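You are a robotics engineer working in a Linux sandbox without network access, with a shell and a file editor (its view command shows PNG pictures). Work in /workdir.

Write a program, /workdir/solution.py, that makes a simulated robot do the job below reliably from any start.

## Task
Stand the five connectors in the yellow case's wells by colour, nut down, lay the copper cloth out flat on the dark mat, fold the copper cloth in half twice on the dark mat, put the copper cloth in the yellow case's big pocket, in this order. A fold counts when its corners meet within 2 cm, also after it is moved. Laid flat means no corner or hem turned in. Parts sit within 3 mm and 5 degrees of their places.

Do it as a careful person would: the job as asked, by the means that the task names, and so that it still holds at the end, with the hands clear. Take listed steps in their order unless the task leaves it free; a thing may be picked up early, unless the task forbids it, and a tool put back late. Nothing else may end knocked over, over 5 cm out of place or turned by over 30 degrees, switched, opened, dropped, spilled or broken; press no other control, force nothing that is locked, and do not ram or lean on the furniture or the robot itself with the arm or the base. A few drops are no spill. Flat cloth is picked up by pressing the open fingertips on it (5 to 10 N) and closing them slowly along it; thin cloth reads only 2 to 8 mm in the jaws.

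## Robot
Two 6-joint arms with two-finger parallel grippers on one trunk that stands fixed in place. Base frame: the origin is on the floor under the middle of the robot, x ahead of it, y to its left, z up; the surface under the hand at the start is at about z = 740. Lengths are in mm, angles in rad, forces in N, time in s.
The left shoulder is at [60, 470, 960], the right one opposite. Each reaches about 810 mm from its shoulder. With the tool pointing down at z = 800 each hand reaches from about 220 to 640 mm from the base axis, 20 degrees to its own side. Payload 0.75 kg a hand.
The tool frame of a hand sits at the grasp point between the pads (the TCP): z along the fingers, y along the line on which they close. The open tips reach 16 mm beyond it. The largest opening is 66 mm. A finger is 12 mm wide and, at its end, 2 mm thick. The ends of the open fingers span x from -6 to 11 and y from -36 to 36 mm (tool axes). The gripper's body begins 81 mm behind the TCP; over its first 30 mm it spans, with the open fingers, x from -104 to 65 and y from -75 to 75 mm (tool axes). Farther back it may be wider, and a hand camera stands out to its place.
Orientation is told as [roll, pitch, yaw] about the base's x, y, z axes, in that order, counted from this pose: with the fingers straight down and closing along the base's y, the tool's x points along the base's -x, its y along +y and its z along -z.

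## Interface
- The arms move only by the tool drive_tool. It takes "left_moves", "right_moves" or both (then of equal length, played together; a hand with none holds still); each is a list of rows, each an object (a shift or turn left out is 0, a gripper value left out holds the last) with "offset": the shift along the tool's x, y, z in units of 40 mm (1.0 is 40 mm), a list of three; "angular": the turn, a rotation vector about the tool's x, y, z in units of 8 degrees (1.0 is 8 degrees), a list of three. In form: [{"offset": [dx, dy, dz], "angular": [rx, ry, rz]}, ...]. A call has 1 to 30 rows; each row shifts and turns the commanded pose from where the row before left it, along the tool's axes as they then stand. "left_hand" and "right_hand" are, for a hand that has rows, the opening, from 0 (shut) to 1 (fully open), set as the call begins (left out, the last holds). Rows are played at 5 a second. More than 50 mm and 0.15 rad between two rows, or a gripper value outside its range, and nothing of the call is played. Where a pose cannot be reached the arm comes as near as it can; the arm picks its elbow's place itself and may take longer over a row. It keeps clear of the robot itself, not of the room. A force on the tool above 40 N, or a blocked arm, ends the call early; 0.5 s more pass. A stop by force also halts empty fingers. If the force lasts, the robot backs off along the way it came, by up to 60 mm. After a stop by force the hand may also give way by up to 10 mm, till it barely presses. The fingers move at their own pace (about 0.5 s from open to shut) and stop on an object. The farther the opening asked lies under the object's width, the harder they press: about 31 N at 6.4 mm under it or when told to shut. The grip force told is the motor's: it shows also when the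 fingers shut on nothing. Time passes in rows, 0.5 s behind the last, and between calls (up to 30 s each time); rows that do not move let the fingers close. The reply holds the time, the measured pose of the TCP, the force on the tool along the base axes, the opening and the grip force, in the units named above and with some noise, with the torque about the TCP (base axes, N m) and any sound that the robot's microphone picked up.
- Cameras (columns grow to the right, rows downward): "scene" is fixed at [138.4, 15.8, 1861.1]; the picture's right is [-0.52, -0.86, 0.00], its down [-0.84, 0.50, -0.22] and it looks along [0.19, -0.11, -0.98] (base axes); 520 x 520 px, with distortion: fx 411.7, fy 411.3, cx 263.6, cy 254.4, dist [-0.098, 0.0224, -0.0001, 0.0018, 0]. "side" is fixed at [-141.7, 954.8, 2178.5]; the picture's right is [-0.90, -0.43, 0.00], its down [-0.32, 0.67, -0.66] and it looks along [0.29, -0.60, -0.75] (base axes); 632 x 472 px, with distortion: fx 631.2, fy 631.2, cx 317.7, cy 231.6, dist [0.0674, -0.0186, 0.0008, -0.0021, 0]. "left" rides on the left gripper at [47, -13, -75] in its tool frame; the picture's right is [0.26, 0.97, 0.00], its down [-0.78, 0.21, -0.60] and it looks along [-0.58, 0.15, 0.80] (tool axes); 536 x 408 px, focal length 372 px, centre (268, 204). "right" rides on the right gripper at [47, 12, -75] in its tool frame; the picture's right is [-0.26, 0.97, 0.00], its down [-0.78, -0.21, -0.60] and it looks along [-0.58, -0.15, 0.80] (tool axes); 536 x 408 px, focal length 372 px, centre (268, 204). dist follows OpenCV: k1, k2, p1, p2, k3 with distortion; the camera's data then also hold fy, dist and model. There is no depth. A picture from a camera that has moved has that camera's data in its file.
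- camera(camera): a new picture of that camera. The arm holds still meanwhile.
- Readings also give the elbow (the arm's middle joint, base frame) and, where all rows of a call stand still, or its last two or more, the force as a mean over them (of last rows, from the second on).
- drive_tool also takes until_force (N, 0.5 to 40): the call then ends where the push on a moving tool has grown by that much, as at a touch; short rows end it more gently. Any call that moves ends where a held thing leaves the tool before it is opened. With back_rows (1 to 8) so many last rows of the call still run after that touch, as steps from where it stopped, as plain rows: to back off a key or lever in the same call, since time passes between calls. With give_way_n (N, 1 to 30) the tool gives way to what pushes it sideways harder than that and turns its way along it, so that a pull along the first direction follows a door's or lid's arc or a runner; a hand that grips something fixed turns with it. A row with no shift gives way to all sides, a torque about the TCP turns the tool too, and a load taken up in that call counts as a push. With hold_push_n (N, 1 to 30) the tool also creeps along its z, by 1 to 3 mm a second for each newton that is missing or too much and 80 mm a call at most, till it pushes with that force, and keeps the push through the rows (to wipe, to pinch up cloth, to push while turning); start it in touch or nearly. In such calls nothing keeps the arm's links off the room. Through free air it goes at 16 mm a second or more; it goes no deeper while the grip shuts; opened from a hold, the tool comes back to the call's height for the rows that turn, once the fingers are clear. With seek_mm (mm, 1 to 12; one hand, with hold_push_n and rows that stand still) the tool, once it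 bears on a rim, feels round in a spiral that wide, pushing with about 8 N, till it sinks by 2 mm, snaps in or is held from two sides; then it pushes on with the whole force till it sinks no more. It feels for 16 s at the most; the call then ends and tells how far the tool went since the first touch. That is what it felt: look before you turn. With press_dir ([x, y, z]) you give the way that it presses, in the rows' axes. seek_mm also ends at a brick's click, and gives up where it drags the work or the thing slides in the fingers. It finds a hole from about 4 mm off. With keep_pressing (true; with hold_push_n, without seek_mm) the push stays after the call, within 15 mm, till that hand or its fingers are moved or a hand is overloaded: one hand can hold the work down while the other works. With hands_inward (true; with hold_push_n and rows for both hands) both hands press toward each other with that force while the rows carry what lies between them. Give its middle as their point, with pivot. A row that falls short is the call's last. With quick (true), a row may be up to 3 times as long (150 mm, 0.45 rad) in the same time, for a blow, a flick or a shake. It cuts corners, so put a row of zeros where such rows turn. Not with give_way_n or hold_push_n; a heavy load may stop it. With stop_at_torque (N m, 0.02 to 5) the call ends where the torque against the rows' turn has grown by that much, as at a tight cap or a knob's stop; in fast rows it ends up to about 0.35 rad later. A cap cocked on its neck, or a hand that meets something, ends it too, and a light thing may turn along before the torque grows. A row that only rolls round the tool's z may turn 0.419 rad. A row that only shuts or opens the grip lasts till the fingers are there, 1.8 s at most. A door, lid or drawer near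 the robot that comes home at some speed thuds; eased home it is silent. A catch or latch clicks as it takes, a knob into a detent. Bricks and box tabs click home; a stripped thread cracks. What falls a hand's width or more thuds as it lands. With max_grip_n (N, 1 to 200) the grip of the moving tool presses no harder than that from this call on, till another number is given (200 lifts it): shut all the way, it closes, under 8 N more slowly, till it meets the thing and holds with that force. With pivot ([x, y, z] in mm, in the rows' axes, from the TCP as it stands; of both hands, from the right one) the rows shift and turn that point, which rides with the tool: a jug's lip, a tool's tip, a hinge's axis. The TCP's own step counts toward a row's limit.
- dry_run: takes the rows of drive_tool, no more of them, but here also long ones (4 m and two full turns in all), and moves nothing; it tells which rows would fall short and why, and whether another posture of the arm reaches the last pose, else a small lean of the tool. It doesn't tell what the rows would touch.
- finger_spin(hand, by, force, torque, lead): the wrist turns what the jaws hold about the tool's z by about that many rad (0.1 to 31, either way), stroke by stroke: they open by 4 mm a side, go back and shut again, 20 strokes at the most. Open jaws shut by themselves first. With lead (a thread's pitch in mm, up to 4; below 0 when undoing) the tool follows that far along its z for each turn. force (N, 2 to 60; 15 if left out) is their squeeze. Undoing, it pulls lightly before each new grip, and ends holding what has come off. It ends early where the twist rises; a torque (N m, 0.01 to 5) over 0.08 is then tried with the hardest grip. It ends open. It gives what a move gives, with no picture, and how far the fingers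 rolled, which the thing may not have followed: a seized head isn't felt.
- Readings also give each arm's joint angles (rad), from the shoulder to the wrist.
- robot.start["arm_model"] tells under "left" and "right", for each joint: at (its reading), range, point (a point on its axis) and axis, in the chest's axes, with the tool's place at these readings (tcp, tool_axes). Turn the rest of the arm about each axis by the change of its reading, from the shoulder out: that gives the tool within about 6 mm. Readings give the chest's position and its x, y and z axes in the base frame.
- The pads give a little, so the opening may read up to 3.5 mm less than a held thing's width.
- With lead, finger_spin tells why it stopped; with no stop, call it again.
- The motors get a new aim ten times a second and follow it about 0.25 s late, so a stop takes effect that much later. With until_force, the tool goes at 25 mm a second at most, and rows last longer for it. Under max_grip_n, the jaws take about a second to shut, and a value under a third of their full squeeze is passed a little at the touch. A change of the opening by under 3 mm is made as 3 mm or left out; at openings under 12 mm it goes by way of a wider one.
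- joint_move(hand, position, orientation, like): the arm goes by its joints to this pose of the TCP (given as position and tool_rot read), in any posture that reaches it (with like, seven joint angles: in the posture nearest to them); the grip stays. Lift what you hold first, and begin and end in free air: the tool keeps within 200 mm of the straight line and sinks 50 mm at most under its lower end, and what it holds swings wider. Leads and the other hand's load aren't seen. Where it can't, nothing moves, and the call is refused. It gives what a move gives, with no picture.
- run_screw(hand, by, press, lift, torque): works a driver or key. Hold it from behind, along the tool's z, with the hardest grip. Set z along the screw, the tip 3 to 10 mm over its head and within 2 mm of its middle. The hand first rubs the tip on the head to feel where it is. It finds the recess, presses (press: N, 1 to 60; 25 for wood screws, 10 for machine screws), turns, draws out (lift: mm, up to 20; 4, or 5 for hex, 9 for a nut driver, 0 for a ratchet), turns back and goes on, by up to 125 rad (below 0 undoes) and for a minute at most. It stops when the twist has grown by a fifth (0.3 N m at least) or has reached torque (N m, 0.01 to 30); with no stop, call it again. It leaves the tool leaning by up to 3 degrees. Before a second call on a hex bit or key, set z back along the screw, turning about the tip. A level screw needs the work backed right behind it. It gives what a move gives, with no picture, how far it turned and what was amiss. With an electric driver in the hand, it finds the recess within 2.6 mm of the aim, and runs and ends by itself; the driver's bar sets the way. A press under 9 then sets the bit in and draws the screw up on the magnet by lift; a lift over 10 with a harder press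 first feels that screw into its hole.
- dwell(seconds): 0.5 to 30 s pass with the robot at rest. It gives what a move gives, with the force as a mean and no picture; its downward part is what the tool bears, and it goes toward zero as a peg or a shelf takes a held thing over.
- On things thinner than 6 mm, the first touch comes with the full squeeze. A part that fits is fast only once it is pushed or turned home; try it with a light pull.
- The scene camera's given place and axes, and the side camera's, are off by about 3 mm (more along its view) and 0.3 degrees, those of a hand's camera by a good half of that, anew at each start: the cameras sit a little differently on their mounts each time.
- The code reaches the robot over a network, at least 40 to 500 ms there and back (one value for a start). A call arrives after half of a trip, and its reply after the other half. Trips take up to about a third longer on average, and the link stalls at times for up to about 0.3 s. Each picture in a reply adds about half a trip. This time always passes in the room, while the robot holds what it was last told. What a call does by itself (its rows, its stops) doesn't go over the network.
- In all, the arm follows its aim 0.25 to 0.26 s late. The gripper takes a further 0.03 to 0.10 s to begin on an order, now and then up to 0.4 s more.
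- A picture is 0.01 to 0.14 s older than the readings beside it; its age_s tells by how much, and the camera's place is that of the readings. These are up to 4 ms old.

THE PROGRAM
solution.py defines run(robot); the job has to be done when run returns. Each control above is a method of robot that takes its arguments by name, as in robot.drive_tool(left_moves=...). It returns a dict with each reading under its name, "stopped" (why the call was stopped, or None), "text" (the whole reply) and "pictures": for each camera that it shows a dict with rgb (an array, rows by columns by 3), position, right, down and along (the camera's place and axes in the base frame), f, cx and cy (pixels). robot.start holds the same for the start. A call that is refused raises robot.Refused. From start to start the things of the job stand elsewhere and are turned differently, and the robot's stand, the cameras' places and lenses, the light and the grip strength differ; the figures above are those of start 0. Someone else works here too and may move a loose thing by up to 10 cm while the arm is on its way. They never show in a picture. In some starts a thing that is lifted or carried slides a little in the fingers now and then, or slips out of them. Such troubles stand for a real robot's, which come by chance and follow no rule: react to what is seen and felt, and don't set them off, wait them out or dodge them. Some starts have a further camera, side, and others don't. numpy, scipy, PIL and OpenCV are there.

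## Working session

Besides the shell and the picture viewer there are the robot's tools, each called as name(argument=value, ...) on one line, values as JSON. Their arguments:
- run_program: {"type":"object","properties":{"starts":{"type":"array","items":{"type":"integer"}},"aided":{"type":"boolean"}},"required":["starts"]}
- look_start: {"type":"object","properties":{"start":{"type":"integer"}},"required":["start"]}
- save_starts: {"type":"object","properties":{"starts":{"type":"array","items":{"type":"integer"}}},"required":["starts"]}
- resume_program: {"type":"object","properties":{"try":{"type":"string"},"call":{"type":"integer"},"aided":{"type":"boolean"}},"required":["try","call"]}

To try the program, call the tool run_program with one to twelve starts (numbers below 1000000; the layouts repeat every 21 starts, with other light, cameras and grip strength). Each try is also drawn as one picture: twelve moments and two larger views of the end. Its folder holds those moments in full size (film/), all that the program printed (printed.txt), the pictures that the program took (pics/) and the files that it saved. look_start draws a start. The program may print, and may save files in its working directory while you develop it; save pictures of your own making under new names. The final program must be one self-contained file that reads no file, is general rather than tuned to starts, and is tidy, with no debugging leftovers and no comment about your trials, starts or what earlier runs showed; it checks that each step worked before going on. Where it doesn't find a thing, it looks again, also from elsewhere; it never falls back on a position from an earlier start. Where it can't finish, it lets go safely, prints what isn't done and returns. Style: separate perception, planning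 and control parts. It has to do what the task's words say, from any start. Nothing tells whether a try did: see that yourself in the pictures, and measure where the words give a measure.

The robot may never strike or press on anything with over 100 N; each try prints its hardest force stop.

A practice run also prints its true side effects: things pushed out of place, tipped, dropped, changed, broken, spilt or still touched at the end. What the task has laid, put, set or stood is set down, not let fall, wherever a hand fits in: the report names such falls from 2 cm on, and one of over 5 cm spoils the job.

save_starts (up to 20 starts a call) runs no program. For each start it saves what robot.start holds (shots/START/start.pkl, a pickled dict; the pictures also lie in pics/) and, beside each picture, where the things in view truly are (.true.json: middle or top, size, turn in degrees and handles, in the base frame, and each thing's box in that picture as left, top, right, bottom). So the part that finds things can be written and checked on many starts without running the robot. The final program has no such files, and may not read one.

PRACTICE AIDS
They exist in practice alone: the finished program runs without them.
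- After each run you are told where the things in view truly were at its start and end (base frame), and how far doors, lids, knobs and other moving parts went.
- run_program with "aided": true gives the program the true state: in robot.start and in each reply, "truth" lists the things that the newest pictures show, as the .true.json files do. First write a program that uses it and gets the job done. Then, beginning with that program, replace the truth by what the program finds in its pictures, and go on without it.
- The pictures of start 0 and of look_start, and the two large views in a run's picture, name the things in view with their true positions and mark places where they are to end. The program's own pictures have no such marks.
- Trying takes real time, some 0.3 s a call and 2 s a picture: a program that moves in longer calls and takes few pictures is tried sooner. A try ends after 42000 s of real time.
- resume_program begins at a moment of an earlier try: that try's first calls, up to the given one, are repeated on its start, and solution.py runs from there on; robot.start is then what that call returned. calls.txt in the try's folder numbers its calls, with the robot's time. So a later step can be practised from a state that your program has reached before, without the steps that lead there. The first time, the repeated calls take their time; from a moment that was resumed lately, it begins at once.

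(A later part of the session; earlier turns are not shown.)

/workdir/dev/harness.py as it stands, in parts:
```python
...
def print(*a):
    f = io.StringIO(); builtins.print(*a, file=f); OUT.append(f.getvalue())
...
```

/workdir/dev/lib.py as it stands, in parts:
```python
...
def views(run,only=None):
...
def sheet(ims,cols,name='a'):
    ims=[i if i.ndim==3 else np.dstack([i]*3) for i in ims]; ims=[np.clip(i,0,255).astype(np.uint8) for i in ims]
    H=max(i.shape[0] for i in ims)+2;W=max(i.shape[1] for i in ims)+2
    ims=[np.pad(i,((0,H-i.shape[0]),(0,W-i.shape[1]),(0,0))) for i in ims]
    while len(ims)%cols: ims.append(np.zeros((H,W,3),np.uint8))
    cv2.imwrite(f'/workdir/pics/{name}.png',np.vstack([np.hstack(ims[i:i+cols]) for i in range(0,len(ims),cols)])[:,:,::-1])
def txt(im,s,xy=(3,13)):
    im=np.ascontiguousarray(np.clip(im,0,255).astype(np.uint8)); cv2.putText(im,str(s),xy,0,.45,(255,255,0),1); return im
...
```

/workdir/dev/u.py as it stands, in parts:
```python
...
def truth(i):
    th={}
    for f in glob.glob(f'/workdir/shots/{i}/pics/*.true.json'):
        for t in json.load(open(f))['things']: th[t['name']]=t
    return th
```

```bash
cd /workdir; cat src/50_control.py src/60_survey.py; cat dev/harness.py dev/build.py dev/lib.py dev/common.py dev/e4.py
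```

```text
# ======================================================================================
# Control: the robot's calls, in true poses
# ======================================================================================

class Setback(Exception):
    """A step did not work out; the job looks again and decides how to go on."""


class Rig:
    """Moves the hands and takes pictures, with the arms' errors taken out."""

    MAX_ROWS = 30

    def __init__(self, robot):
        self.robot = robot
        self.readings = {key: value for key, value in robot.start.items() if key != "pictures"}
        chest = np.array(self.readings["chest position"])
        self.arms = {hand: Arm(self.readings["arm_model"][hand], chest) for hand in HANDS}
        self.aims = {hand: self.read_frame(hand) for hand in HANDS}
        self.tones = {}
        self.scene_twist = np.zeros(6)

    def call(self, control, **arguments):
        reply = getattr(self.robot, control)(**arguments)
        self.readings.update({key: value for key, value in reply.items() if key != "pictures"})
        return reply

    def joints(self, hand):
        return np.array(self.readings[hand + "_joint angles"])[Arm.JOINTS]

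    def read_frame(self, hand):
        rotation = Rotation.from_euler("xyz", self.readings[hand + "_tool_rot"]).as_matrix()
        return frame(rotation @ FINGERS_DOWN, self.readings[hand + "_position"])

    def tool(self, hand):
        return self.arms[hand].correction(self.joints(hand)) @ self.read_frame(hand)

    def pose(self, hand):
        tool = self.tool(hand)
        return pose_of(tool, self.arms[hand].bearing(tool[:3, 3]) - self.joints(hand)[5] * self.arms[hand].roll_sign)

    def gap(self, hand):
        return self.readings[hand + "_finger_gap"]

    def force(self, hand):
        return np.array(self.readings[hand + "_wrist_force"])

    def look(self, camera):
        view = View(self.call("camera", camera=camera)["pictures"][camera], self.tones.get(camera))
        if camera in HANDS:
            view.joints, view.tool, view.gap = self.joints(camera), self.tool(camera), self.gap(camera)
            view.frame = self.arms[camera].true_camera(view.joints, view.read_frame)
        else:
            view.frame = view.read_frame @ twist(self.scene_twist)
        return view

    def rows(self, hand, poses, start):
        """Rows that lead from the read frame start through the true poses."""
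        arm, q, rows = self.arms[hand], self.joints(hand), []
        for p in poses:
            solved = arm.joints_for(p, 0.0)
            if solved is None: print("unreachable row", hand, p)
            q = q if solved is None else solved
            goal = np.linalg.inv(arm.correction(q)) @ frame_of(p)
            step = np.linalg.inv(start) @ goal
            shift, rotvec = step[:3, 3], rotvec_of(step[:3, :3])
            shift = shift * min(1.0, 49 / max(norm(shift), 1e-9))
            rotvec = rotvec * min(1.0, 0.148 / max(norm(rotvec), 1e-9))
            rows.append(np.r_[rotvec, shift])
            start = start @ twist(rows[-1])
        return rows

    def drive(self, rows, gaps=None, **options):
        """Plays rows (hand: list of twists in the tool's axes). Gives why it stopped, or None."""
        count = len(next(iter(rows.values())))
        for first in range(0, count, self.MAX_ROWS):
            part = {hand: steps[first:first + self.MAX_ROWS] for hand, steps in rows.items()}
            arguments = {hand + "_moves": [{"offset": (s[3:] / 40).tolist(), "angular": (s[:3] / (8 * DEG)).tolist()}
                                           for s in steps] for hand, steps in part.items()}
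            if first == 0:
                arguments.update({hand + "_hand": float(gap / FULL_GAP) for hand, gap in (gaps or {}).items()})
            stopped = self.call("drive_tool", **arguments, **options)["stopped"]
            for hand, steps in part.items():
                for step in steps:
                    self.aims[hand] = self.aims[hand] @ twist(step)
                lag = np.linalg.inv(self.aims[hand]) @ self.read_frame(hand)
                lag = np.r_[rotvec_of(lag[:3, :3]), lag[:3, 3]]
                lost = stopped or "hold_push_n" in options or norm(lag[3:]) > 25
                self.aims[hand] = self.aims[hand] @ twist(lag * (1.0 if lost else 0.15))
            if stopped:
                return stopped
        return None

    def glide(self, paths, pace=35.0, gaps=None, rest=0, afresh=False, **options):
        """Leads the hands through their poses (hand: list of poses), pace mm a row.

        afresh: go by the whole way from where the hand is, not from where it was told to be.
        """
        paths = {hand: [self.pose(hand), *path] for hand, path in paths.items()}
        legs = {hand: list(zip(path, path[1:])) for hand, path in paths.items()}
        poses = {hand: [] for hand in paths}
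        for leg in zip(*legs.values()):
            count = max(max(norm(b[:3] - a[:3]) / pace, norm(b[3:] - a[3:]) / min(0.125, pace / 150))
                        for a, b in leg)
            count = max(1, int(np.ceil(count - 0.2)))
            for hand, (a, b) in zip(paths, leg):
                poses[hand] += [a + (b - a) * (k + 1) / count for k in range(count)]
        rows = {hand: self.rows(hand, poses[hand], self.read_frame(hand) if afresh else self.aims[hand])
                + [np.zeros(6)] * rest for hand in paths}
        return self.drive(rows, gaps, **options)

    def settle(self, goals, within=1.5, tries=5):
        """Corrects what the soft joints leave over (hand: pose). Gives the distance left."""
        for attempt in range(tries + 1):
            miss = {hand: norm(self.pose(hand)[:3] - goal[:3]) for hand, goal in goals.items()}
            off = {hand: [goals[hand]] for hand in goals if miss[hand] > within}
            if not off or attempt == tries:
                break
            self.glide(off, pace=15, afresh=True)
        return max(miss.values())

    def still(self, hands, count, gaps=None, **options):
        return self.drive({hand: [np.zeros(6)] * count for hand in hands}, gaps, **options)


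# ======================================================================================
# The job
# ======================================================================================

PARK = {"left": pose((170, 690), 1020, 0.6), "right": pose((170, -690), 1020, -0.6)}

# Places from which the hands look at the landmarks: offset, height, yaw, lean (degrees).
SURVEY_VIEWS = {
    "right": [("case", (-170, 0), 1030, 0, (0, 0)), ("case", (-120, 0), 880, 0, (0, 0)),
              ("case", (-100, 60), 900, -55, (0, 0)), ("case", (-60, -20), 960, 10, (-22, 0)),
              ("case", (-110, -70), 900, 65, (0, 0)), ("mat", (-130, -200), 1000, 45, (0, 0)),
              ("mat", (-110, -60), 900, 130, (10, 15)), ("mat", (-60, -70), 940, 55, (12, 16)),
              ("mat", (60, -120), 890, -40, (20, 15))],
    "left": [("mat", (-160, 140), 1030, -40, (0, 0)), ("mat", (-100, 200), 900, 0, (0, 0)),
             ("mat", (60, 170), 870, 5, (22, -12)), ("mat", (-60, 50), 950, -80, (10, -20)),
             ("mat", (-120, -30), 890, -90, (12, -30)), ("mat", (-110, 130), 890, -140, (0, 0)),
             ("mat", (-130, 150), 880, 100, (0, 0))],
}


class Job:
    def __init__(self, robot):
        self.rig = Rig(robot)
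        self.mat = self.case = None

    def park(self, *hands):
        rig = self.rig
        paths = {}
        for hand in hands:
            now = rig.pose(hand)
            paths[hand] = [raised(now, max(0, 930 - now[2])), PARK[hand]]
        rig.glide(paths, pace=45)

    def survey(self):
        """Finds the mat and the case, and measures each arm's errors against them."""
        rig = self.rig
        self.park(*HANDS)
        scene = rig.look("scene")
        self.mat = find_mat(scene)
        rig.tones["scene"] = scene.tone_on(self.mat)
        scene.set_tone(rig.tones["scene"])
        self.case = find_case(scene)
        survey = Survey(rig.arms, self.mat, self.case)
        survey.add("scene", scene, 0.9 * DEG)
        for hand in HANDS:
            for count, (landmark, offset, z, yaw, lean) in enumerate(SURVEY_VIEWS[hand]):
                goal = pose(getattr(survey, landmark)[:2] + offset, z, yaw * DEG, np.array(lean) * DEG)
                if rig.arms[hand].joints_for(goal) is None:
                    print("unreachable", hand, count)
                    continue
                rig.glide({hand: [goal]}, pace=45, rest=1)
                view = rig.look(hand)
                tone = None if hand in rig.tones else view.tone_on(survey.mat)
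                if tone:
                    rig.tones[hand] = tone
                    view.set_tone(tone)
                if survey.add(hand, view, (9 if count == 0 else 2.7) * DEG):
                    print(hand, count, survey.records[-1][2][0].sum(), np.round(survey.solve(), 2))
            self.park(hand)
        self.mat, self.case, rig.scene_twist = survey.mat, survey.case, survey.scene_twist


# ---- development harness
import pickle, base64, zlib, traceback
np.set_printoptions(suppress=True, precision=2, linewidth=200)
import builtins, io
OUT = []
def print(*a):
    f = io.StringIO(); builtins.print(*a, file=f); OUT.append(f.getvalue())
VIEWS = []; NCALL = [0]; CHECK = {}
_call, _look = Rig.call, Rig.look
def call(self, control, **a):
    r = _call(self, control, **a); NCALL[0] += 1
    if r.get("stopped"): print("  [%d] stopped:" % NCALL[0], r["stopped"])
    odd = [l for l in r.get("text", "").split("\n") if l != "taken" and not any(l.startswith(k) for k in ("clock", "left_", "right_", "chest", "left joints allow", "right joints allow"))]
    if odd: print("  [%d] text:" % NCALL[0], odd)
    snapshot(); return r
def look(self, camera):
    v = _look(self, camera)
    VIEWS.append(dict(call=NCALL[0], camera=camera, frame=v.frame, tool=v.tool, joints=v.joints, tone=v.tone, gap=getattr(v, 'gap', None), truth=self.readings.get("truth"),
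                      poses={h: self.pose(h) for h in HANDS}, gaps={h: self.gap(h) for h in HANDS}))
    return v
Rig.call, Rig.look = call, look
JOB = [None]
def snapshot():
    j = JOB[0]
    if j is None: return
    r = j.rig
    CHECK[NCALL[0]] = pickle.dumps(dict(job={k: v for k, v in j.__dict__.items() if isinstance(v, (np.ndarray, int, float, str, bool, tuple, type(None)))},
        rig={k: v for k, v in r.__dict__.items() if k not in ("robot", "arms", "aims")}, errors={h: r.arms[h].errors for h in HANDS}))
def cloth_truth(j):
    for t in j.rig.readings.get("truth") or []:
        if t["name"] == "copper cloth": return t
def tell(j, tag=""):
    t = cloth_truth(j)
    print("[%d] %s" % (NCALL[0], tag), "t=%.0f" % j.rig.readings["clock"], "gaps", j.rig.gap("left"), j.rig.gap("right"),
          t and (np.array(t["own_corners"]).astype(int).tolist(), t["lies_open"], t["top_z"]))
class _Start:
    def __init__(s, r): s.start = r
def run(robot):
    if STATE:
        st = pickle.loads(zlib.decompress(base64.b64decode(STATE)))
        job = Job(_Start(st["rig"]["readings"])); job.rig.robot = robot
        job.__dict__.update(st["job"]); job.rig.__dict__.update(st["rig"]); NCALL[0] = STATE_CALL
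        for h in HANDS: job.rig.arms[h].errors = st["errors"][h]
    else:
        job = Job(robot)
    JOB[0] = job
    try:
        experiment(job)
    except Exception:
        builtins.print('EXCEPTION')
        print("".join(l for l in traceback.format_exc().splitlines(True) if "^^" not in l and "~~" not in l)[-600:])
    finally:
        pickle.dump(dict(views=VIEWS, check=CHECK), open("log.pkl", "wb"))
        open("log.txt", "w").write("".join(OUT))
import sys,glob,pickle,base64,zlib
# build.py exp.py [run call]
src=''.join(open(f).read() for f in sorted(glob.glob('/workdir/src/*.py')))
if len(sys.argv)>1:
    st='None';c=0
    if len(sys.argv)>2:
        c=int(sys.argv[3]); run=sys.argv[2]
        st=repr(base64.b64encode(zlib.compress(pickle.load(open(f'/workdir/runs/{run}/log.pkl','rb'))['check'][c])).decode())
    src+=open('/workdir/dev/harness.py').read()+f'\nSTATE={st}\nSTATE_CALL={c}\n'+open(sys.argv[1]).read()
compile(src,'solution.py','exec')
open('/workdir/solution.py','w').write(src)
import glob,json,pickle,time,sys,os
exec(''.join(open(f).read() for f in sorted(glob.glob('/workdir/src/*.py'))))
from u import truth
np.set_printoptions(suppress=True,precision=2,linewidth=200)
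def views(run,only=None):
    run='/workdir/runs/'+run; V=pickle.load(open(run+'/log.pkl','rb'))['views']
    fs=[f for f in sorted(glob.glob(run+'/pics/*.png'),key=lambda f:int(os.path.basename(f).split('_')[0])) if not os.path.basename(f).startswith('000')][-len(V):]
    out=[]
    for f,d in zip(fs,V):
        assert d['camera'] in f,(f,d['camera'])
        if only and not only(d): continue
        p=json.load(open(f[:-4]+'.json')); p['rgb']=cv2.imread(f)[:,:,::-1]; v=View(p,d['tone']); v.frame=d['frame']; v.tool=d['tool']; v.joints=d['joints']; v.gap=d['gap']; v.info=d; v.file=f; v.call=d['call']; v.camera=d['camera']; out.append(v)
    return out
def state(run,call):
    return pickle.loads(pickle.load(open('/workdir/runs/'+run+'/log.pkl','rb'))['check'][call])
def sheet(ims,cols,name='a'):
    ims=[i if i.ndim==3 else np.dstack([i]*3) for i in ims]; ims=[np.clip(i,0,255).astype(np.uint8) for i in ims]
    H=max(i.shape[0] for i in ims)+2;W=max(i.shape[1] for i in ims)+2
    ims=[np.pad(i,((0,H-i.shape[0]),(0,W-i.shape[1]),(0,0))) for i in ims]
    while len(ims)%cols: ims.append(np.zeros((H,W,3),np.uint8))
    cv2.imwrite(f'/workdir/pics/{name}.png',np.vstack([np.hstack(ims[i:i+cols]) for i in range(0,len(ims),cols)])[:,:,::-1])
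def txt(im,s,xy=(3,13)):
    im=np.ascontiguousarray(np.clip(im,0,255).astype(np.uint8)); cv2.putText(im,str(s),xy,0,.45,(255,255,0),1); return im
def ortho(v,plan,z=742):
    return v.sample(v.rgb,v.project(at_height(plan.xy,z)))
def up(im): return np.ascontiguousarray(np.swapaxes(im,0,1)[::-1,::-1])
TABLE=Plan((150,-450),(760,600),1.5)
def mask_of(v):
    f=v.chroma[...,0]-.45*v.chroma[...,1]
    m=(v.sample(f,v.project(at_height(TABLE.xy,743)))>.16).astype(np.uint8)
    m=cv2.morphologyEx(m,cv2.MORPH_OPEN,np.ones((3,3)))
    n,lab,st,_=cv2.connectedComponentsWithStats(m); return lab==1+st[1:,4].argmax()
def bis(m,c):
    p=TABLE.xy[m]; p=p[norm(p-c)<35]; return unit(p.mean(0)-c)
def surface(job,xy): return MAT_Z if (np.abs(unplaced(job.mat,xy))<MAT_HALF).all() else TABLE_Z
def pinch(job,hand,xy,yaw=None,gap=28,push=7,pic=True,b=None):
    rig=job.rig; A=rig.arms[hand]
    if yaw is None: yaw=A.bearing(xy)
    g=A.reaching(xy,surface(job,xy)+TIP,yaw,line=yaw); g[2]-=TIP; g=by_tips(g)
    now=rig.pose(hand)
    rig.glide({hand:[(now+raised(g,300))/2,raised(g,70),raised(g,14)]},gaps={hand:gap},pace=45)
    rig.settle({hand:raised(g,10)},2,2)
    for k in range(2):
        rig.still([hand],6,hold_push_n=push)
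        if pic: rig.look(hand)
        rig.still([hand],8,gaps={hand:0},hold_push_n=push,max_grip_n=25)
        print('pinch',hand,'rel %.0f'%(wrap(yaw-heading(b),np.pi)/DEG if b is not None else 0),'lean %.0f'%(norm(g[4:])/DEG),(rig.pose(hand)-g)[:3],'gap',rig.gap(hand),rig.readings[hand+'_grip_force'])
        if rig.gap(hand)>1: break
        rig.glide({hand:[raised(g,12)]}); rig.still([hand],2,gaps={hand:gap+12})
    if pic: rig.look(hand)
    return g
def corners(job): return np.array(cloth_truth(job)['own_corners'])[:,:2]
def letgo(job,hands):
    rig=job.rig; rig.still(hands,2,gaps={h:24 for h in hands})
    rig.glide({h:[raised(rig.pose(h),60)] for h in hands},pace=20); rig.still(hands,1,gaps={h:66 for h in hands})
def survey_cloth(job,tag):
    rig=job.rig; m=job.mat[:2]
    rig.glide({'left':[raised(rig.pose('left'),80),rig.arms['left'].reaching(m+(-130,190),1060,-40*DEG)],'right':[raised(rig.pose('right'),80),rig.arms['right'].reaching(m+(-130,-190),1060,40*DEG)]},pace=45,rest=1)
    rig.look('left'); rig.look('right'); job.park(*HANDS); v=rig.look('scene'); tell(job,tag); return mask_of(v)
def lay2(job,gL,gR,width,hang,near,yc):
    rig=job.rig; g={'left':gL,'right':gR}; rot=wrap(np.pi/2-heading(gL[:2]-gR[:2]))
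    far=near+hang+40
    def st(x,z,w=width): return {h:rig.arms[h].reaching((x,yc+s*w/2),z,np.clip(g[h][3]+rot,rig.arms[h].bearing((x,yc))-1.6,rig.arms[h].bearing((x,yc))+1.6)) for h,s in(('left',1),('right',-1))}
    S=[{h:raised(g[h],60) for h in HANDS},st(near+hang*.6,742+hang*.7),st(far,742+hang+55)]
    rig.glide({h:[s[h] for s in S] for h in HANDS},pace=22,rest=4); rig.look('scene'); tell(job,'hung')
    S=[st(far-60,742+hang-25),st(near+40,742+60),st(near,742+TIP+6)]
    rig.glide({h:[s[h] for s in S] for h in HANDS},pace=20,rest=1)
    letgo(job,HANDS)
TABLE=Plan((150,-450),(760,600),1.5)
def mask_of(v):
    f=v.chroma[...,0]-.45*v.chroma[...,1]
    m=(v.sample(f,v.project(at_height(TABLE.xy,743)))>.16).astype(np.uint8)
    m=cv2.morphologyEx(m,cv2.MORPH_OPEN,np.ones((3,3)))
    n,lab,st,_=cv2.connectedComponentsWithStats(m); return lab==1+st[1:,4].argmax()
def bis(m,c):
    p=TABLE.xy[m]; p=p[norm(p-c)<35]; return unit(p.mean(0)-c)
def surface(job,xy): return MAT_Z if (np.abs(unplaced(job.mat,xy))<MAT_HALF).all() else TABLE_Z
def pinch(job,hand,xy,yaw=None,gap=28,push=7,pic=True,b=None):
    rig=job.rig; A=rig.arms[hand]
    if yaw is None: yaw=A.bearing(xy)
    g=A.reaching(xy,surface(job,xy)+TIP,yaw,line=yaw); g[2]-=TIP; g=by_tips(g)
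    now=rig.pose(hand)
    rig.glide({hand:[(now+raised(g,300))/2,raised(g,70),raised(g,14)]},gaps={hand:gap},pace=45)
    rig.settle({hand:raised(g,10)},2,2)
    for k in range(2):
        rig.still([hand],6,hold_push_n=push)
        if pic: rig.look(hand)
        rig.still([hand],8,gaps={hand:0},hold_push_n=push,max_grip_n=25)
        print('pinch',hand,'rel %.0f'%(wrap(yaw-heading(b),np.pi)/DEG if b is not None else 0),'lean %.0f'%(norm(g[4:])/DEG),(rig.pose(hand)-g)[:3],'gap',rig.gap(hand),rig.readings[hand+'_grip_force'])
        if rig.gap(hand)>1: break
        rig.glide({hand:[raised(g,12)]}); rig.still([hand],2,gaps={hand:gap+12})
    if pic: rig.look(hand)
    return g
def corners(job): return np.array(cloth_truth(job)['own_corners'])[:,:2]
def letgo(job,hands):
    rig=job.rig; rig.still(hands,2,gaps={h:24 for h in hands})
    rig.glide({h:[raised(rig.pose(h),60)] for h in hands},pace=20); rig.still(hands,1,gaps={h:66 for h in hands})
def survey_cloth(job,tag):
    rig=job.rig; m=job.mat[:2]
    rig.glide({'left':[raised(rig.pose('left'),80),rig.arms['left'].reaching(m+(-130,190),1060,-40*DEG)],'right':[raised(rig.pose('right'),80),rig.arms['right'].reaching(m+(-130,-190),1060,40*DEG)]},pace=45,rest=1)
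    rig.look('left'); rig.look('right'); job.park(*HANDS); v=rig.look('scene'); tell(job,tag); return mask_of(v)
def lay2(job,gL,gR,width,hang,near,yc):
    rig=job.rig; g={'left':gL,'right':gR}; rot=wrap(np.pi/2-heading(gL[:2]-gR[:2]))
    far=near+hang+40
    def st(x,z,w=width): return {h:rig.arms[h].reaching((x,yc+s*w/2),z,np.clip(g[h][3]+rot,rig.arms[h].bearing((x,yc))-1.6,rig.arms[h].bearing((x,yc))+1.6)) for h,s in(('left',1),('right',-1))}
    S=[{h:raised(g[h],60) for h in HANDS},st(near+hang*.6,742+hang*.7),st(far,742+hang+55)]
    rig.glide({h:[s[h] for s in S] for h in HANDS},pace=22,rest=4); rig.look('scene'); tell(job,'hung')
    S=[st(far-60,742+hang-25),st(near+40,742+60),st(near,742+TIP+6)]
    rig.glide({h:[s[h] for s in S] for h in HANDS},pace=20,rest=1)
    letgo(job,HANDS)
def experiment(job):
    rig=job.rig; L=rig.arms['left']; R=rig.arms['right']
    job.survey(); m=job.mat[:2]
    M=mask_of(rig.look('scene')); c=corners(job)[2]; d=bis(M,c)
    rig.glide({'left':[pose(c-d*20,900,heading(d))]}); rig.look('left')
    g=pinch(job,'left',c+20*d,heading(d),b=d); y=-60*DEG; x=m[0]-50
    rig.glide({'left':[raised(g,80),L.reaching((x,m[1]+280),1000,y,.3),L.reaching((x,m[1]+330),1200,y,.7)]},pace=30,rest=3)
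    rig.glide({'left':[L.reaching((x,m[1]+250),1100,y,.6),L.reaching((x,m[1]-20),820,y,.4),L.reaching((x,m[1]-90),766,y,.4)]},pace=25,rest=1)
    letgo(job,['left']); M=survey_cloth(job,'S1'); C=corners(job)
    a,c=C[2],C[0]; da,dc=bis(M,a),bis(M,c)
    gR=pinch(job,'right',a+20*da,b=da); gL=pinch(job,'left',c+20*dc,b=dc)
    lay2(job,gL,gR,385,225,m[0]-130,m[1]+30); M=survey_cloth(job,'S2'); C=corners(job)
    k=1 if C[1][0]>C[3][0] else 3; b=C[k]; db=bis(M,b)
    if norm(b-R.shoulder[:2])<norm(b-L.shoulder[:2]): l,r=C[0],b
    else: l,r=b,C[2]
    dl,dr=bis(M,l),bis(M,r)
    gR=pinch(job,'right',r+20*dr,b=dr); gL=pinch(job,'left',l+20*dl,b=dl)
    lay2(job,gL,gR,272,300,m[0]-165,m[1]); M=survey_cloth(job,'S3')
```

View /workdir/start0/pics/000_scene.png

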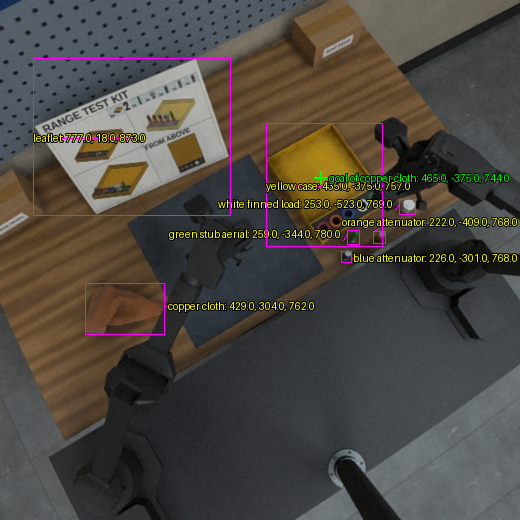

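View /workdir/start0/pics/000_side.png

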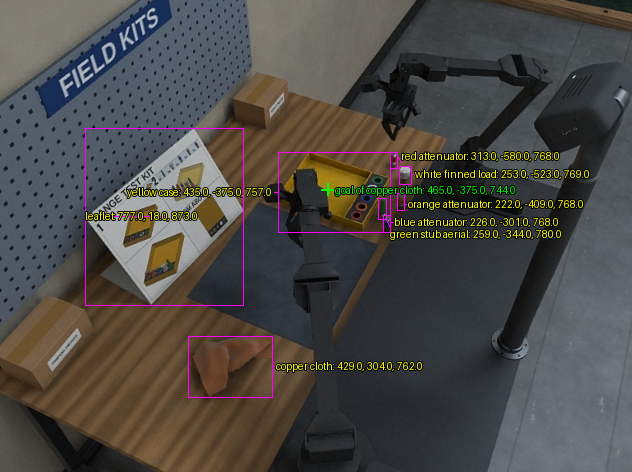

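```bash
cd /workdir; cat dev/t8.py dev/u.py; cat runs/008_start1/log.txt; ls runs/008_start1 runs/008_start1/pics; python3 -c "
import json
d=json.load(open('/workdir/shots/0/pics/000_scene.true.json'))
print(json.dumps(d)[:5000])"
```

```text
from lib import *
ims=[]; pl=Plan((200,-330),(700,400),2.4)
for r in sorted(glob.glob('/workdir/runs/'+sys.argv[1]+'*')):
    r=os.path.basename(r); V=views(r,lambda d:d['camera']=='scene' and d['poses']['left'][1]>600 and d['poses']['right'][1]<-600)[1:]
    row=[]
    for v in V[:int(sys.argv[2])]:
        im=np.clip(ortho(v,pl)*1.5,0,255).astype(np.uint8)
        t=[t for t in v.info['truth'] or [] if 'cloth' in t['name']]
        for c in (t[0]['own_corners'] if t else []): cv2.circle(im,tuple(np.rint(pl.to_cells(c)).astype(int)),3,(0,255,0),1)
        row.append(txt(up(im),r[4:]+' '+str(v.call)))
    ims+=row+[np.zeros((5,5,3))]*(int(sys.argv[2])-len(row))
sheet(ims,int(sys.argv[2]))
import numpy as np,cv2,pickle,json,glob
from scipy.spatial.transform import Rotation as Rot
from scipy.optimize import least_squares
np.set_printoptions(suppress=True,precision=2,linewidth=200)
R0=np.diag([-1.,1,-1])
def Rof(rpy): return Rot.from_euler('xyz',rpy).as_matrix()@R0
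def shots(run):
    L=pickle.load(open(run+'/log.pkl','rb')); st={}; out=[]
    for n,c,o in L:
        st={**st,**{k:v for k,v in o.items() if k!='pictures'}}
        for cam,p in o.get('pictures',{}).items(): out.append((cam,p,st))
    return out
def truth(i):
    th={}
    for f in glob.glob(f'/workdir/shots/{i}/pics/*.true.json'):
        for t in json.load(open(f))['things']: th[t['name']]=t
    return th
left 0 127 [0.16 0.09]
left 1 47 [0.16 0.11 0.1 ]
left 2 34 [0.16 0.1  0.11 0.07]
left 3 172 [0.15 0.12 0.15 0.15 0.2 ]
left 4 191 [0.16 0.13 0.19 0.19 0.18 0.16]
left 5 43 [0.16 0.15 0.22 0.19 0.19 0.17 0.06]
left 6 28 [0.16 0.13 0.28 0.25 0.19 0.18 0.06 0.11]
right 0 280 [0.15 0.13 0.29 0.26 0.18 0.17 0.05 0.11 0.14]
right 1 210 [0.15 0.14 0.28 0.25 0.19 0.18 0.05 0.11 0.16 0.13]
right 2 162 [0.15 0.14 0.28 0.25 0.19 0.18 0.05 0.11 0.15 0.13 0.12]
right 3 250 [0.15 0.14 0.27 0.25 0.18 0.18 0.05 0.11 0.15 0.13 0.12 0.13]
right 4 217 [0.15 0.14 0.28 0.25 0.19 0.18 0.05 0.11 0.18 0.13 0.12 0.13 0.12]
right 5 123 [0.15 0.14 0.28 0.25 0.2  0.2  0.04 0.11 0.17 0.13 0.12 0.16 0.13 0.25]
right 6 47 [0.15 0.15 0.28 0.24 0.19 0.19 0.05 0.12 0.17 0.14 0.15 0.21 0.24 0.28 0.41]
right 7 50 [0.15 0.15 0.28 0.24 0.19 0.19 0.06 0.12 0.16 0.14 0.15 0.22 0.26 0.23 0.4  0.18]
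right 8 55 [0.15 0.14 0.27 0.25 0.19 0.2  0.07 0.12 0.17 0.15 0.16 0.22 0.26 0.22 0.4  0.22 0.1 ]
pinch left rel 0 lean 0 [0.26 0.6  2.74] gap 2.2 33.1
[56] S1 t=113 gaps 66.0 66.0 ([[401, 274, 749], [375, 100, 777], [367, -133, 769], [378, 141, 743]], 0.33, 779.0)
pinch right rel 22 lean 0 [ 4.29 -2.81 -0.95] gap 9.4 21.6
pinch left rel 42 lean 0 [ 2.73 -5.2   3.51] gap 1.6 32.7
[70] hung t=140 gaps 1.6 9.0 ([[545, 208, 996], [544, -20, 777], [542, -201, 1013], [566, 19, 790]], 0.21, 1013.0)
[79] S2 t=155 gaps 66.0 65.6 ([[293, 197, 755], [510, -16, 751], [284, -203, 743], [512, 17, 749]], 0.43, 776.0)
pinch right rel 13 lean 0 [-0.91  2.83  0.87] gap 2.8 23.9
pinch left rel -60 lean 16 [ 3.41 -8.6   6.61] gap 1.6 32.8
[94] hung t=185 gaps 1.6 2.4 ([[606, 132, 777], [650, -172, 790], [611, -189, 1078], [614, 104, 1085]], 0.21, 1085.0)
[103] S3 t=207 gaps 66.0 66.0 ([[538, 150, 743], [549, -171, 749], [278, -192, 744], [281, 118, 755]], 0.85, 766.0)
runs/008_start1:
calls.txt
film
film.png
log.pkl
log.txt
pics
printed.txt
solution.py

runs/008_start1/pics:
000_left.json
000_left.png
000_right.json
000_right.png
000_scene.json
000_scene.png
000_side.json
000_side.png
002_scene.json
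002_scene.png
005_left.json
005_left.png
007_left.json
007_left.png
010_left.json
010_left.png
012_left.json
012_left.png
015_left.json
015_left.png
017_left.json
017_left.png
021_left.json
021_left.png
025_right.json
025_right.png
028_right.json
028_right.png
030_right.json
030_right.png
033_right.json
033_right.png
035_right.json
035_right.png
038_right.json
038_right.png
040_right.json
040_right.png
043_right.json
043_right.png
045_right.json
045_right.png
048_scene.json
048_scene.png
050_left.json
050_left.png
055_left.json
055_left.png
058_left.json
058_left.png
068_left.json
068_left.png
069_right.json
069_right.png
071_scene.json
071_scene.png
076_right.json
076_right.png
078_right.json
078_right.png
083_left.json
083_left.png
085_left.json
085_left.png
088_scene.json
088_scene.png
095_left.json
095_left.png
096_right.json
096_right.png
098_scene.json
098_scene.png
102_right.json
102_right.png
105_right.json
105_right.png
111_left.json
111_left.png
113_left.json
113_left.png
116_scene.json
116_scene.png
123_left.json
123_left.png
124_right.json
124_right.png
126_scene.json
126_scene.png
{"time_s": 0.0, "things": [{"name": "red attenuator", "centre": [313.0, -580.0, 768.0], "size": [20.0, 20.0, 56.0], "yaw": -94.0, "tilt": 0, "foot_top_z": [740.0, 797.0]}, {"name": "orange attenuator", "centre": [222.0, -409.0, 768.0], "size": [20.0, 20.0, 56.0], "yaw": -172.0, "tilt": 0, "foot_top_z": [740.0, 797.0], "box": [373, 231, 385, 243]}, {"name": "blue attenuator", "centre": [226.0, -301.0, 768.0], "size": [20.0, 20.0, 56.0], "yaw": -99.0, "tilt": 0, "foot_top_z": [740.0, 797.0], "box": [341, 251, 351, 262]}, {"name": "white finned load", "centre": [253.0, -523.0, 769.0], "size": [32.0, 32.0, 58.0], "yaw": -159.0, "tilt": 0, "foot_top_z": [740.0, 798.0], "box": [399, 199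, 415, 214]}, {"name": "green stub aerial", "centre": [259.0, -344.0, 780.0], "size": [20.0, 20.0, 80.0], "yaw": -52.0, "tilt": 0, "foot_top_z": [740.0, 820.0], "box": [347, 230, 359, 244]}, {"name": "copper cloth", "centre": [429.0, 304.0, 762.0], "corners": [[362.0, 188.0, 741.0], [524.0, 330.0, 741.0], [414.0, 406.0, 748.0], [327.0, 242.0, 741.0]], "top_z": 797.0, "own_corners": [[524.0, 330.0, 741.0], [429.0, 302.0, 741.0], [327.0, 242.0, 741.0], [506.0, 333.0, 760.0]], "lies_open": 0.19, "box": [85, 283, 164, 334]}, {"name": "dark mat", "top": [430.0, -30.0, 742.0], "size": [410.0, 410.0], "yaw": -90.0}, {"name": "yellow case's big pocket", "top": [465.0, -375.0, 744.0], "size": [220.0, 223.0], "yaw": -90.0}, {"name": "yellow case", "centre": [435.0, -375.0, 757.0], "size": [226.0, 290.0, 34.0], "yaw": -90.0, "tilt": 0, "foot_top_z": [740.0, 774.0], "box": [266, 123, 382, 246]}, {"name": "leaflet", "centre": [777.0, 18.0, 873.0], "size": [420.0, 193.0, 265.0], "yaw": -97.0, "tilt": 0, "foot_top_z": [740.0, 1005.0], "box": [33, 58, 230, 215]}]}
```

```bash
cd /workdir/dev; python3 t8.py 008 4; python3 - <<'E'
from lib import *
V=views('008_start1',lambda d:d['camera']!='scene' and d['call']>75)
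sheet([txt(v.rgb,str(v.call)+v.camera) for v in V],3,'b')
E
```

```text
(no output)
```

View /workdir/pics/a.png

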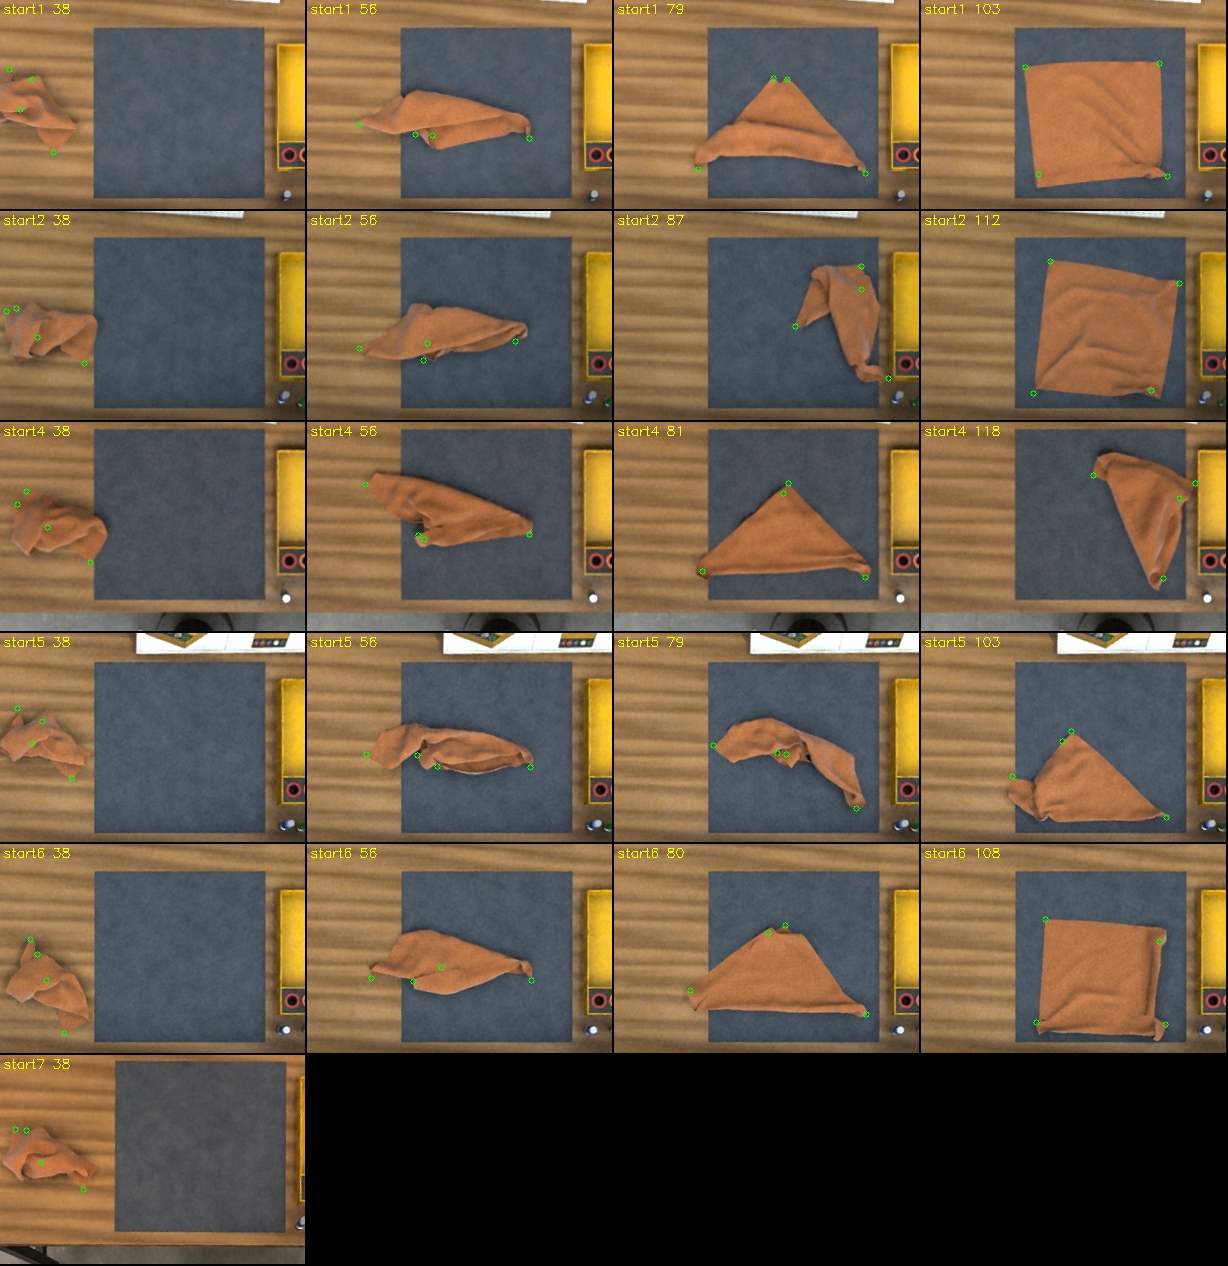

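View /workdir/pics/b.png

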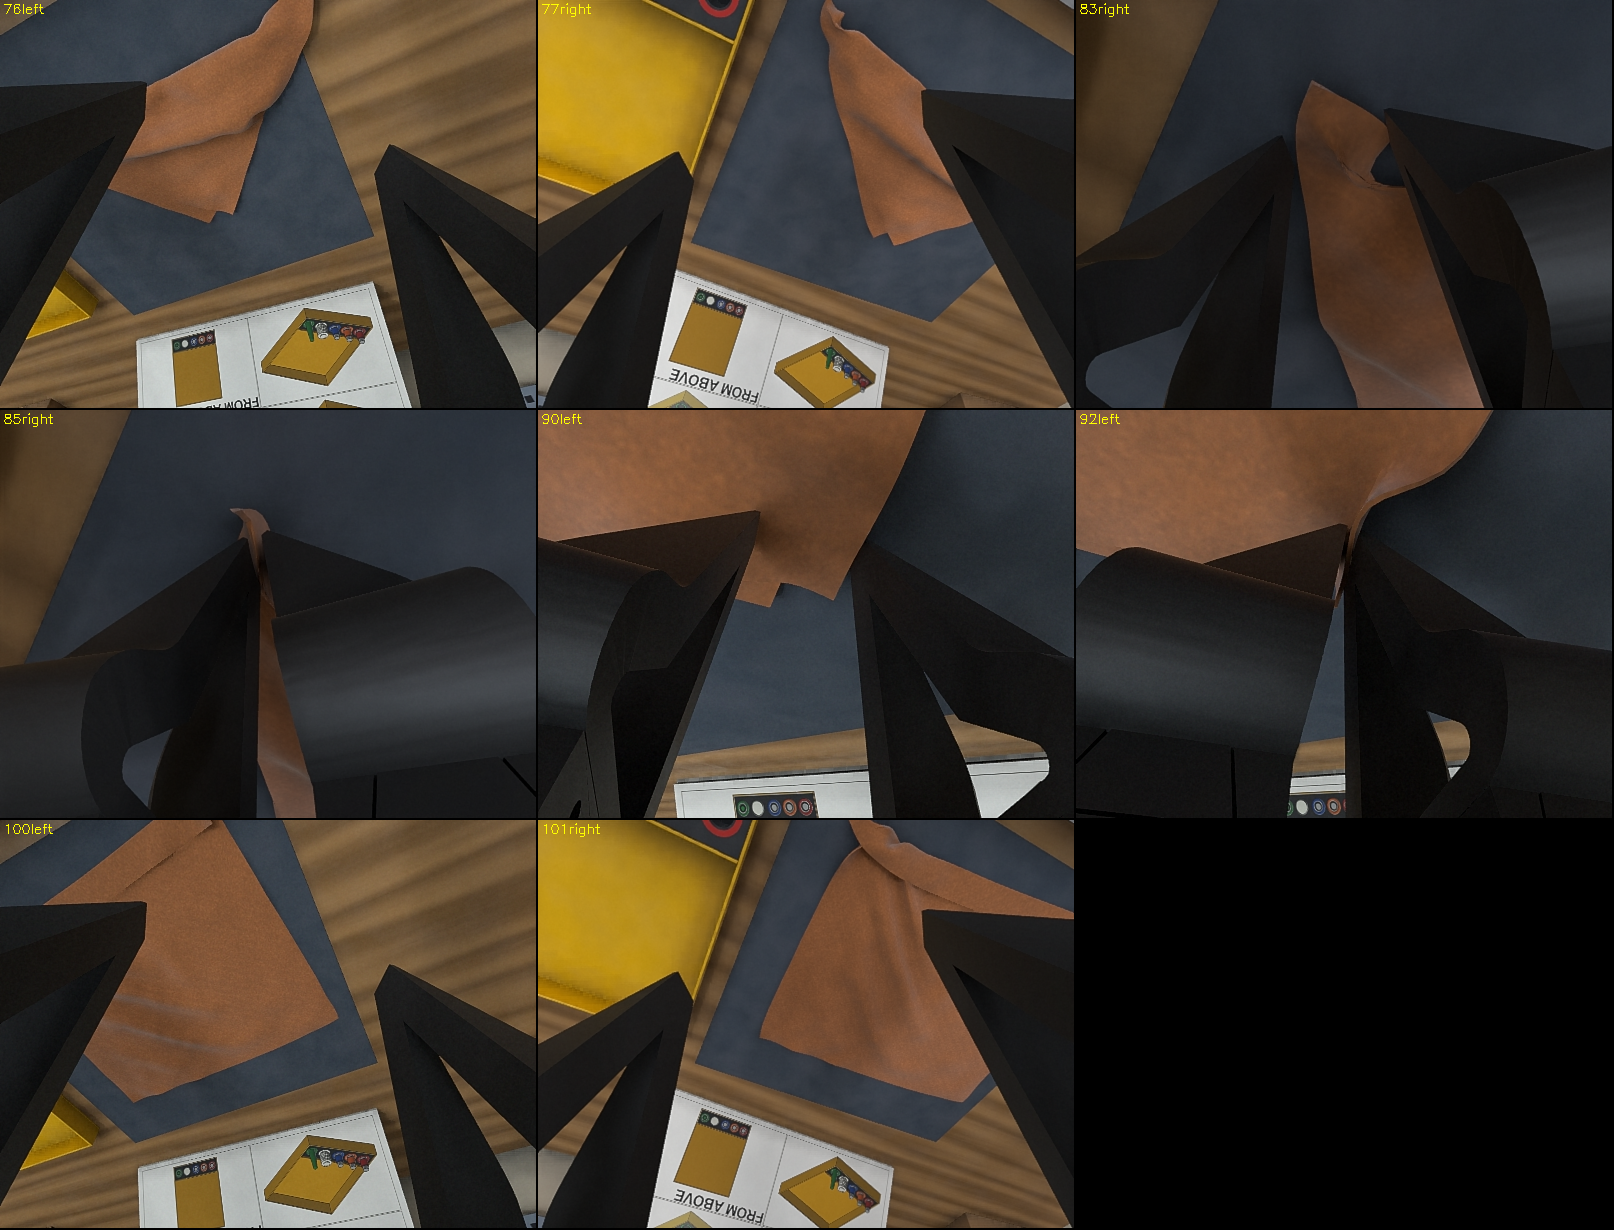

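```bash
cd /workdir/dev; ls ../runs/004_start0/pics | grep png | tr '\n' ' '; python3 - <<'E'
from lib import *
V=views('008_start1',lambda d:d['camera']=='right' and d['call']<32)
V2=views('008_start4',lambda d:d['camera']=='right' and d['call']<32)
sheet([txt(v.rgb,str(v.call)+v.camera) for v in V[:3]+V2[:3]],3,'b')
for i in range(21):
    t=truth(i); c=np.array(t['yellow case']['centre'][:2])
    print(i,c,[(n.split()[0][0],(np.array(v['centre'][:2])-c).astype(int).tolist()) for n,v in t.items() if any(k in n for k in('atten','load','aerial'))])
E
```

```text
000_left.png 000_right.png 000_scene.png 000_side.png 002_right.png 004_right.png 007_right.png 009_right.png 011_right.png 014_right.png 016_right.png 019_right.png 022_right.png 024_right.png 027_right.png 029_right.png 031_right.png 034_right.png 036_right.png 039_right.png 041_right.png 043_right.png 046_right.png 049_right.png 051_right.png 054_right.png 056_right.png 058_right.png 061_right.png 063_left.png 066_left.png 068_left.png 070_left.png 073_left.png 076_left.png 079_left.png 081_left.png 084_left.png 086_left.png 089_left.png 091_left.png 092_scene.png 093_side.png 0 [ 435. -375.] [('r', [-122, -205]), ('o', [-213, -34]), ('b', [-209, 74]), ('w', [-182, -148]), ('g', [-176, 31])]
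1 [ 435. -375.] [('r', [-180, -104]), ('o', [-182, 15]), ('b', [-208, 93]), ('w', [-85, -194]), ('g', [-143, -185])]
2 [ 435. -375.] [('r', [-184, 2]), ('o', [-182, -76]), ('b', [-191, 105]), ('w', [-102, -187]), ('g', [-198, 57])]
3 [ 485. -425.] [('r', [-68, -210]), ('o', [-194, -87]), ('b', [-189, -22]), ('w', [-104, -162]), ('g', [-181, 107])]
4 [ 485. -375.] [('r', [-204, -105]), ('o', [-40, -157]), ('b', [-196, 95]), ('w', [-107, -154]), ('g', [-199, 6])]
5 [ 435. -375.] [('r', [-194, 14]), ('o', [-176, -34]), ('b', [-194, 101]), ('w', [-194, -119]), ('g', [-197, 60])]
6 [ 435. -375.] [('r', [-72, -255]), ('o', [-103, -151]), ('b', [-182, 105]), ('w', [-200, -42]), ('g', [-178, 44])]
7 [ 485. -425.] [('r', [-201, -56]), ('o', [-194, -129]), ('b', [-194, 108]), ('w', [-143, -188]), ('g', [-199, 51])]
8 [ 435. -375.] [('r', [-119, -178]), ('o', [-207, -7]), ('b', [-184, 105]), ('w', [-187, -132]), ('g', [-183, 60])]
9 [ 435. -375.] [('r', [-145, -222]), ('o', [-205, 8]), ('b', [-193, 100]), ('w', [-96, -174]), ('g', [-203, 52])]
10 [ 435. -375.] [('r', [-175, -18]), ('o', [-123, -155]), ('b', [-196, 108]), ('w', [-140, -219]), ('g', [-177, 27])]
11 [ 435. -375.] [('r', [-98, -160]), ('o', [-193, -59]), ('b', [-194, 99]), ('w', [-183, -126]), ('g', [-184, 39])]
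12 [ 485. -375.] [('r', [-16, -214]), ('o', [-181, -87]), ('b', [-205, 71]), ('w', [-184, -158]), ('g', [-194, -31])]
13 [ 435. -375.] [('r', [-53, -264]), ('o', [-197, -99]), ('b', [-179, 108]), ('w', [-29, -162]), ('g', [-193, 0])]
14 [ 435. -425.] [('r', [-191, 48]), ('o', [-188, -167]), ('b', [-192, 99]), ('w', [-83, -157]), ('g', [-190, -85])]
15 [ 435. -375.] [('r', [-107, -176]), ('o', [-194, -221]), ('b', [-176, 105]), ('w', [-200, -132]), ('g', [-207, -61])]
16 [ 485. -425.] [('r', [-191, -50]), ('o', [-180, -113]), ('b', [-176, 31]), ('w', [-64, -178]), ('g', [-123, -216])]
17 [ 435. -425.] [('r', [-197, -61]), ('o', [-191, -122]), ('b', [-177, 98]), ('w', [-117, -152]), ('g', [-202, 42])]
18 [ 435. -325.] [('r', [-107, -180]), ('o', [-160, -167]), ('b', [-194, 109]), ('w', [-13, -192]), ('g', [-185, 24])]
19 [ 435. -375.] [('r', [-202, -103]), ('o', [-188, -23]), ('b', [-212, 62]), ('w', [-51, -180]), ('g', [-193, -185])]
20 [ 435. -375.] [('r', [-127, -181]), ('o', [-209, 15]), ('b', [-213, 95]), ('w', [-182, -78]), ('g', [-174, 62])]
```

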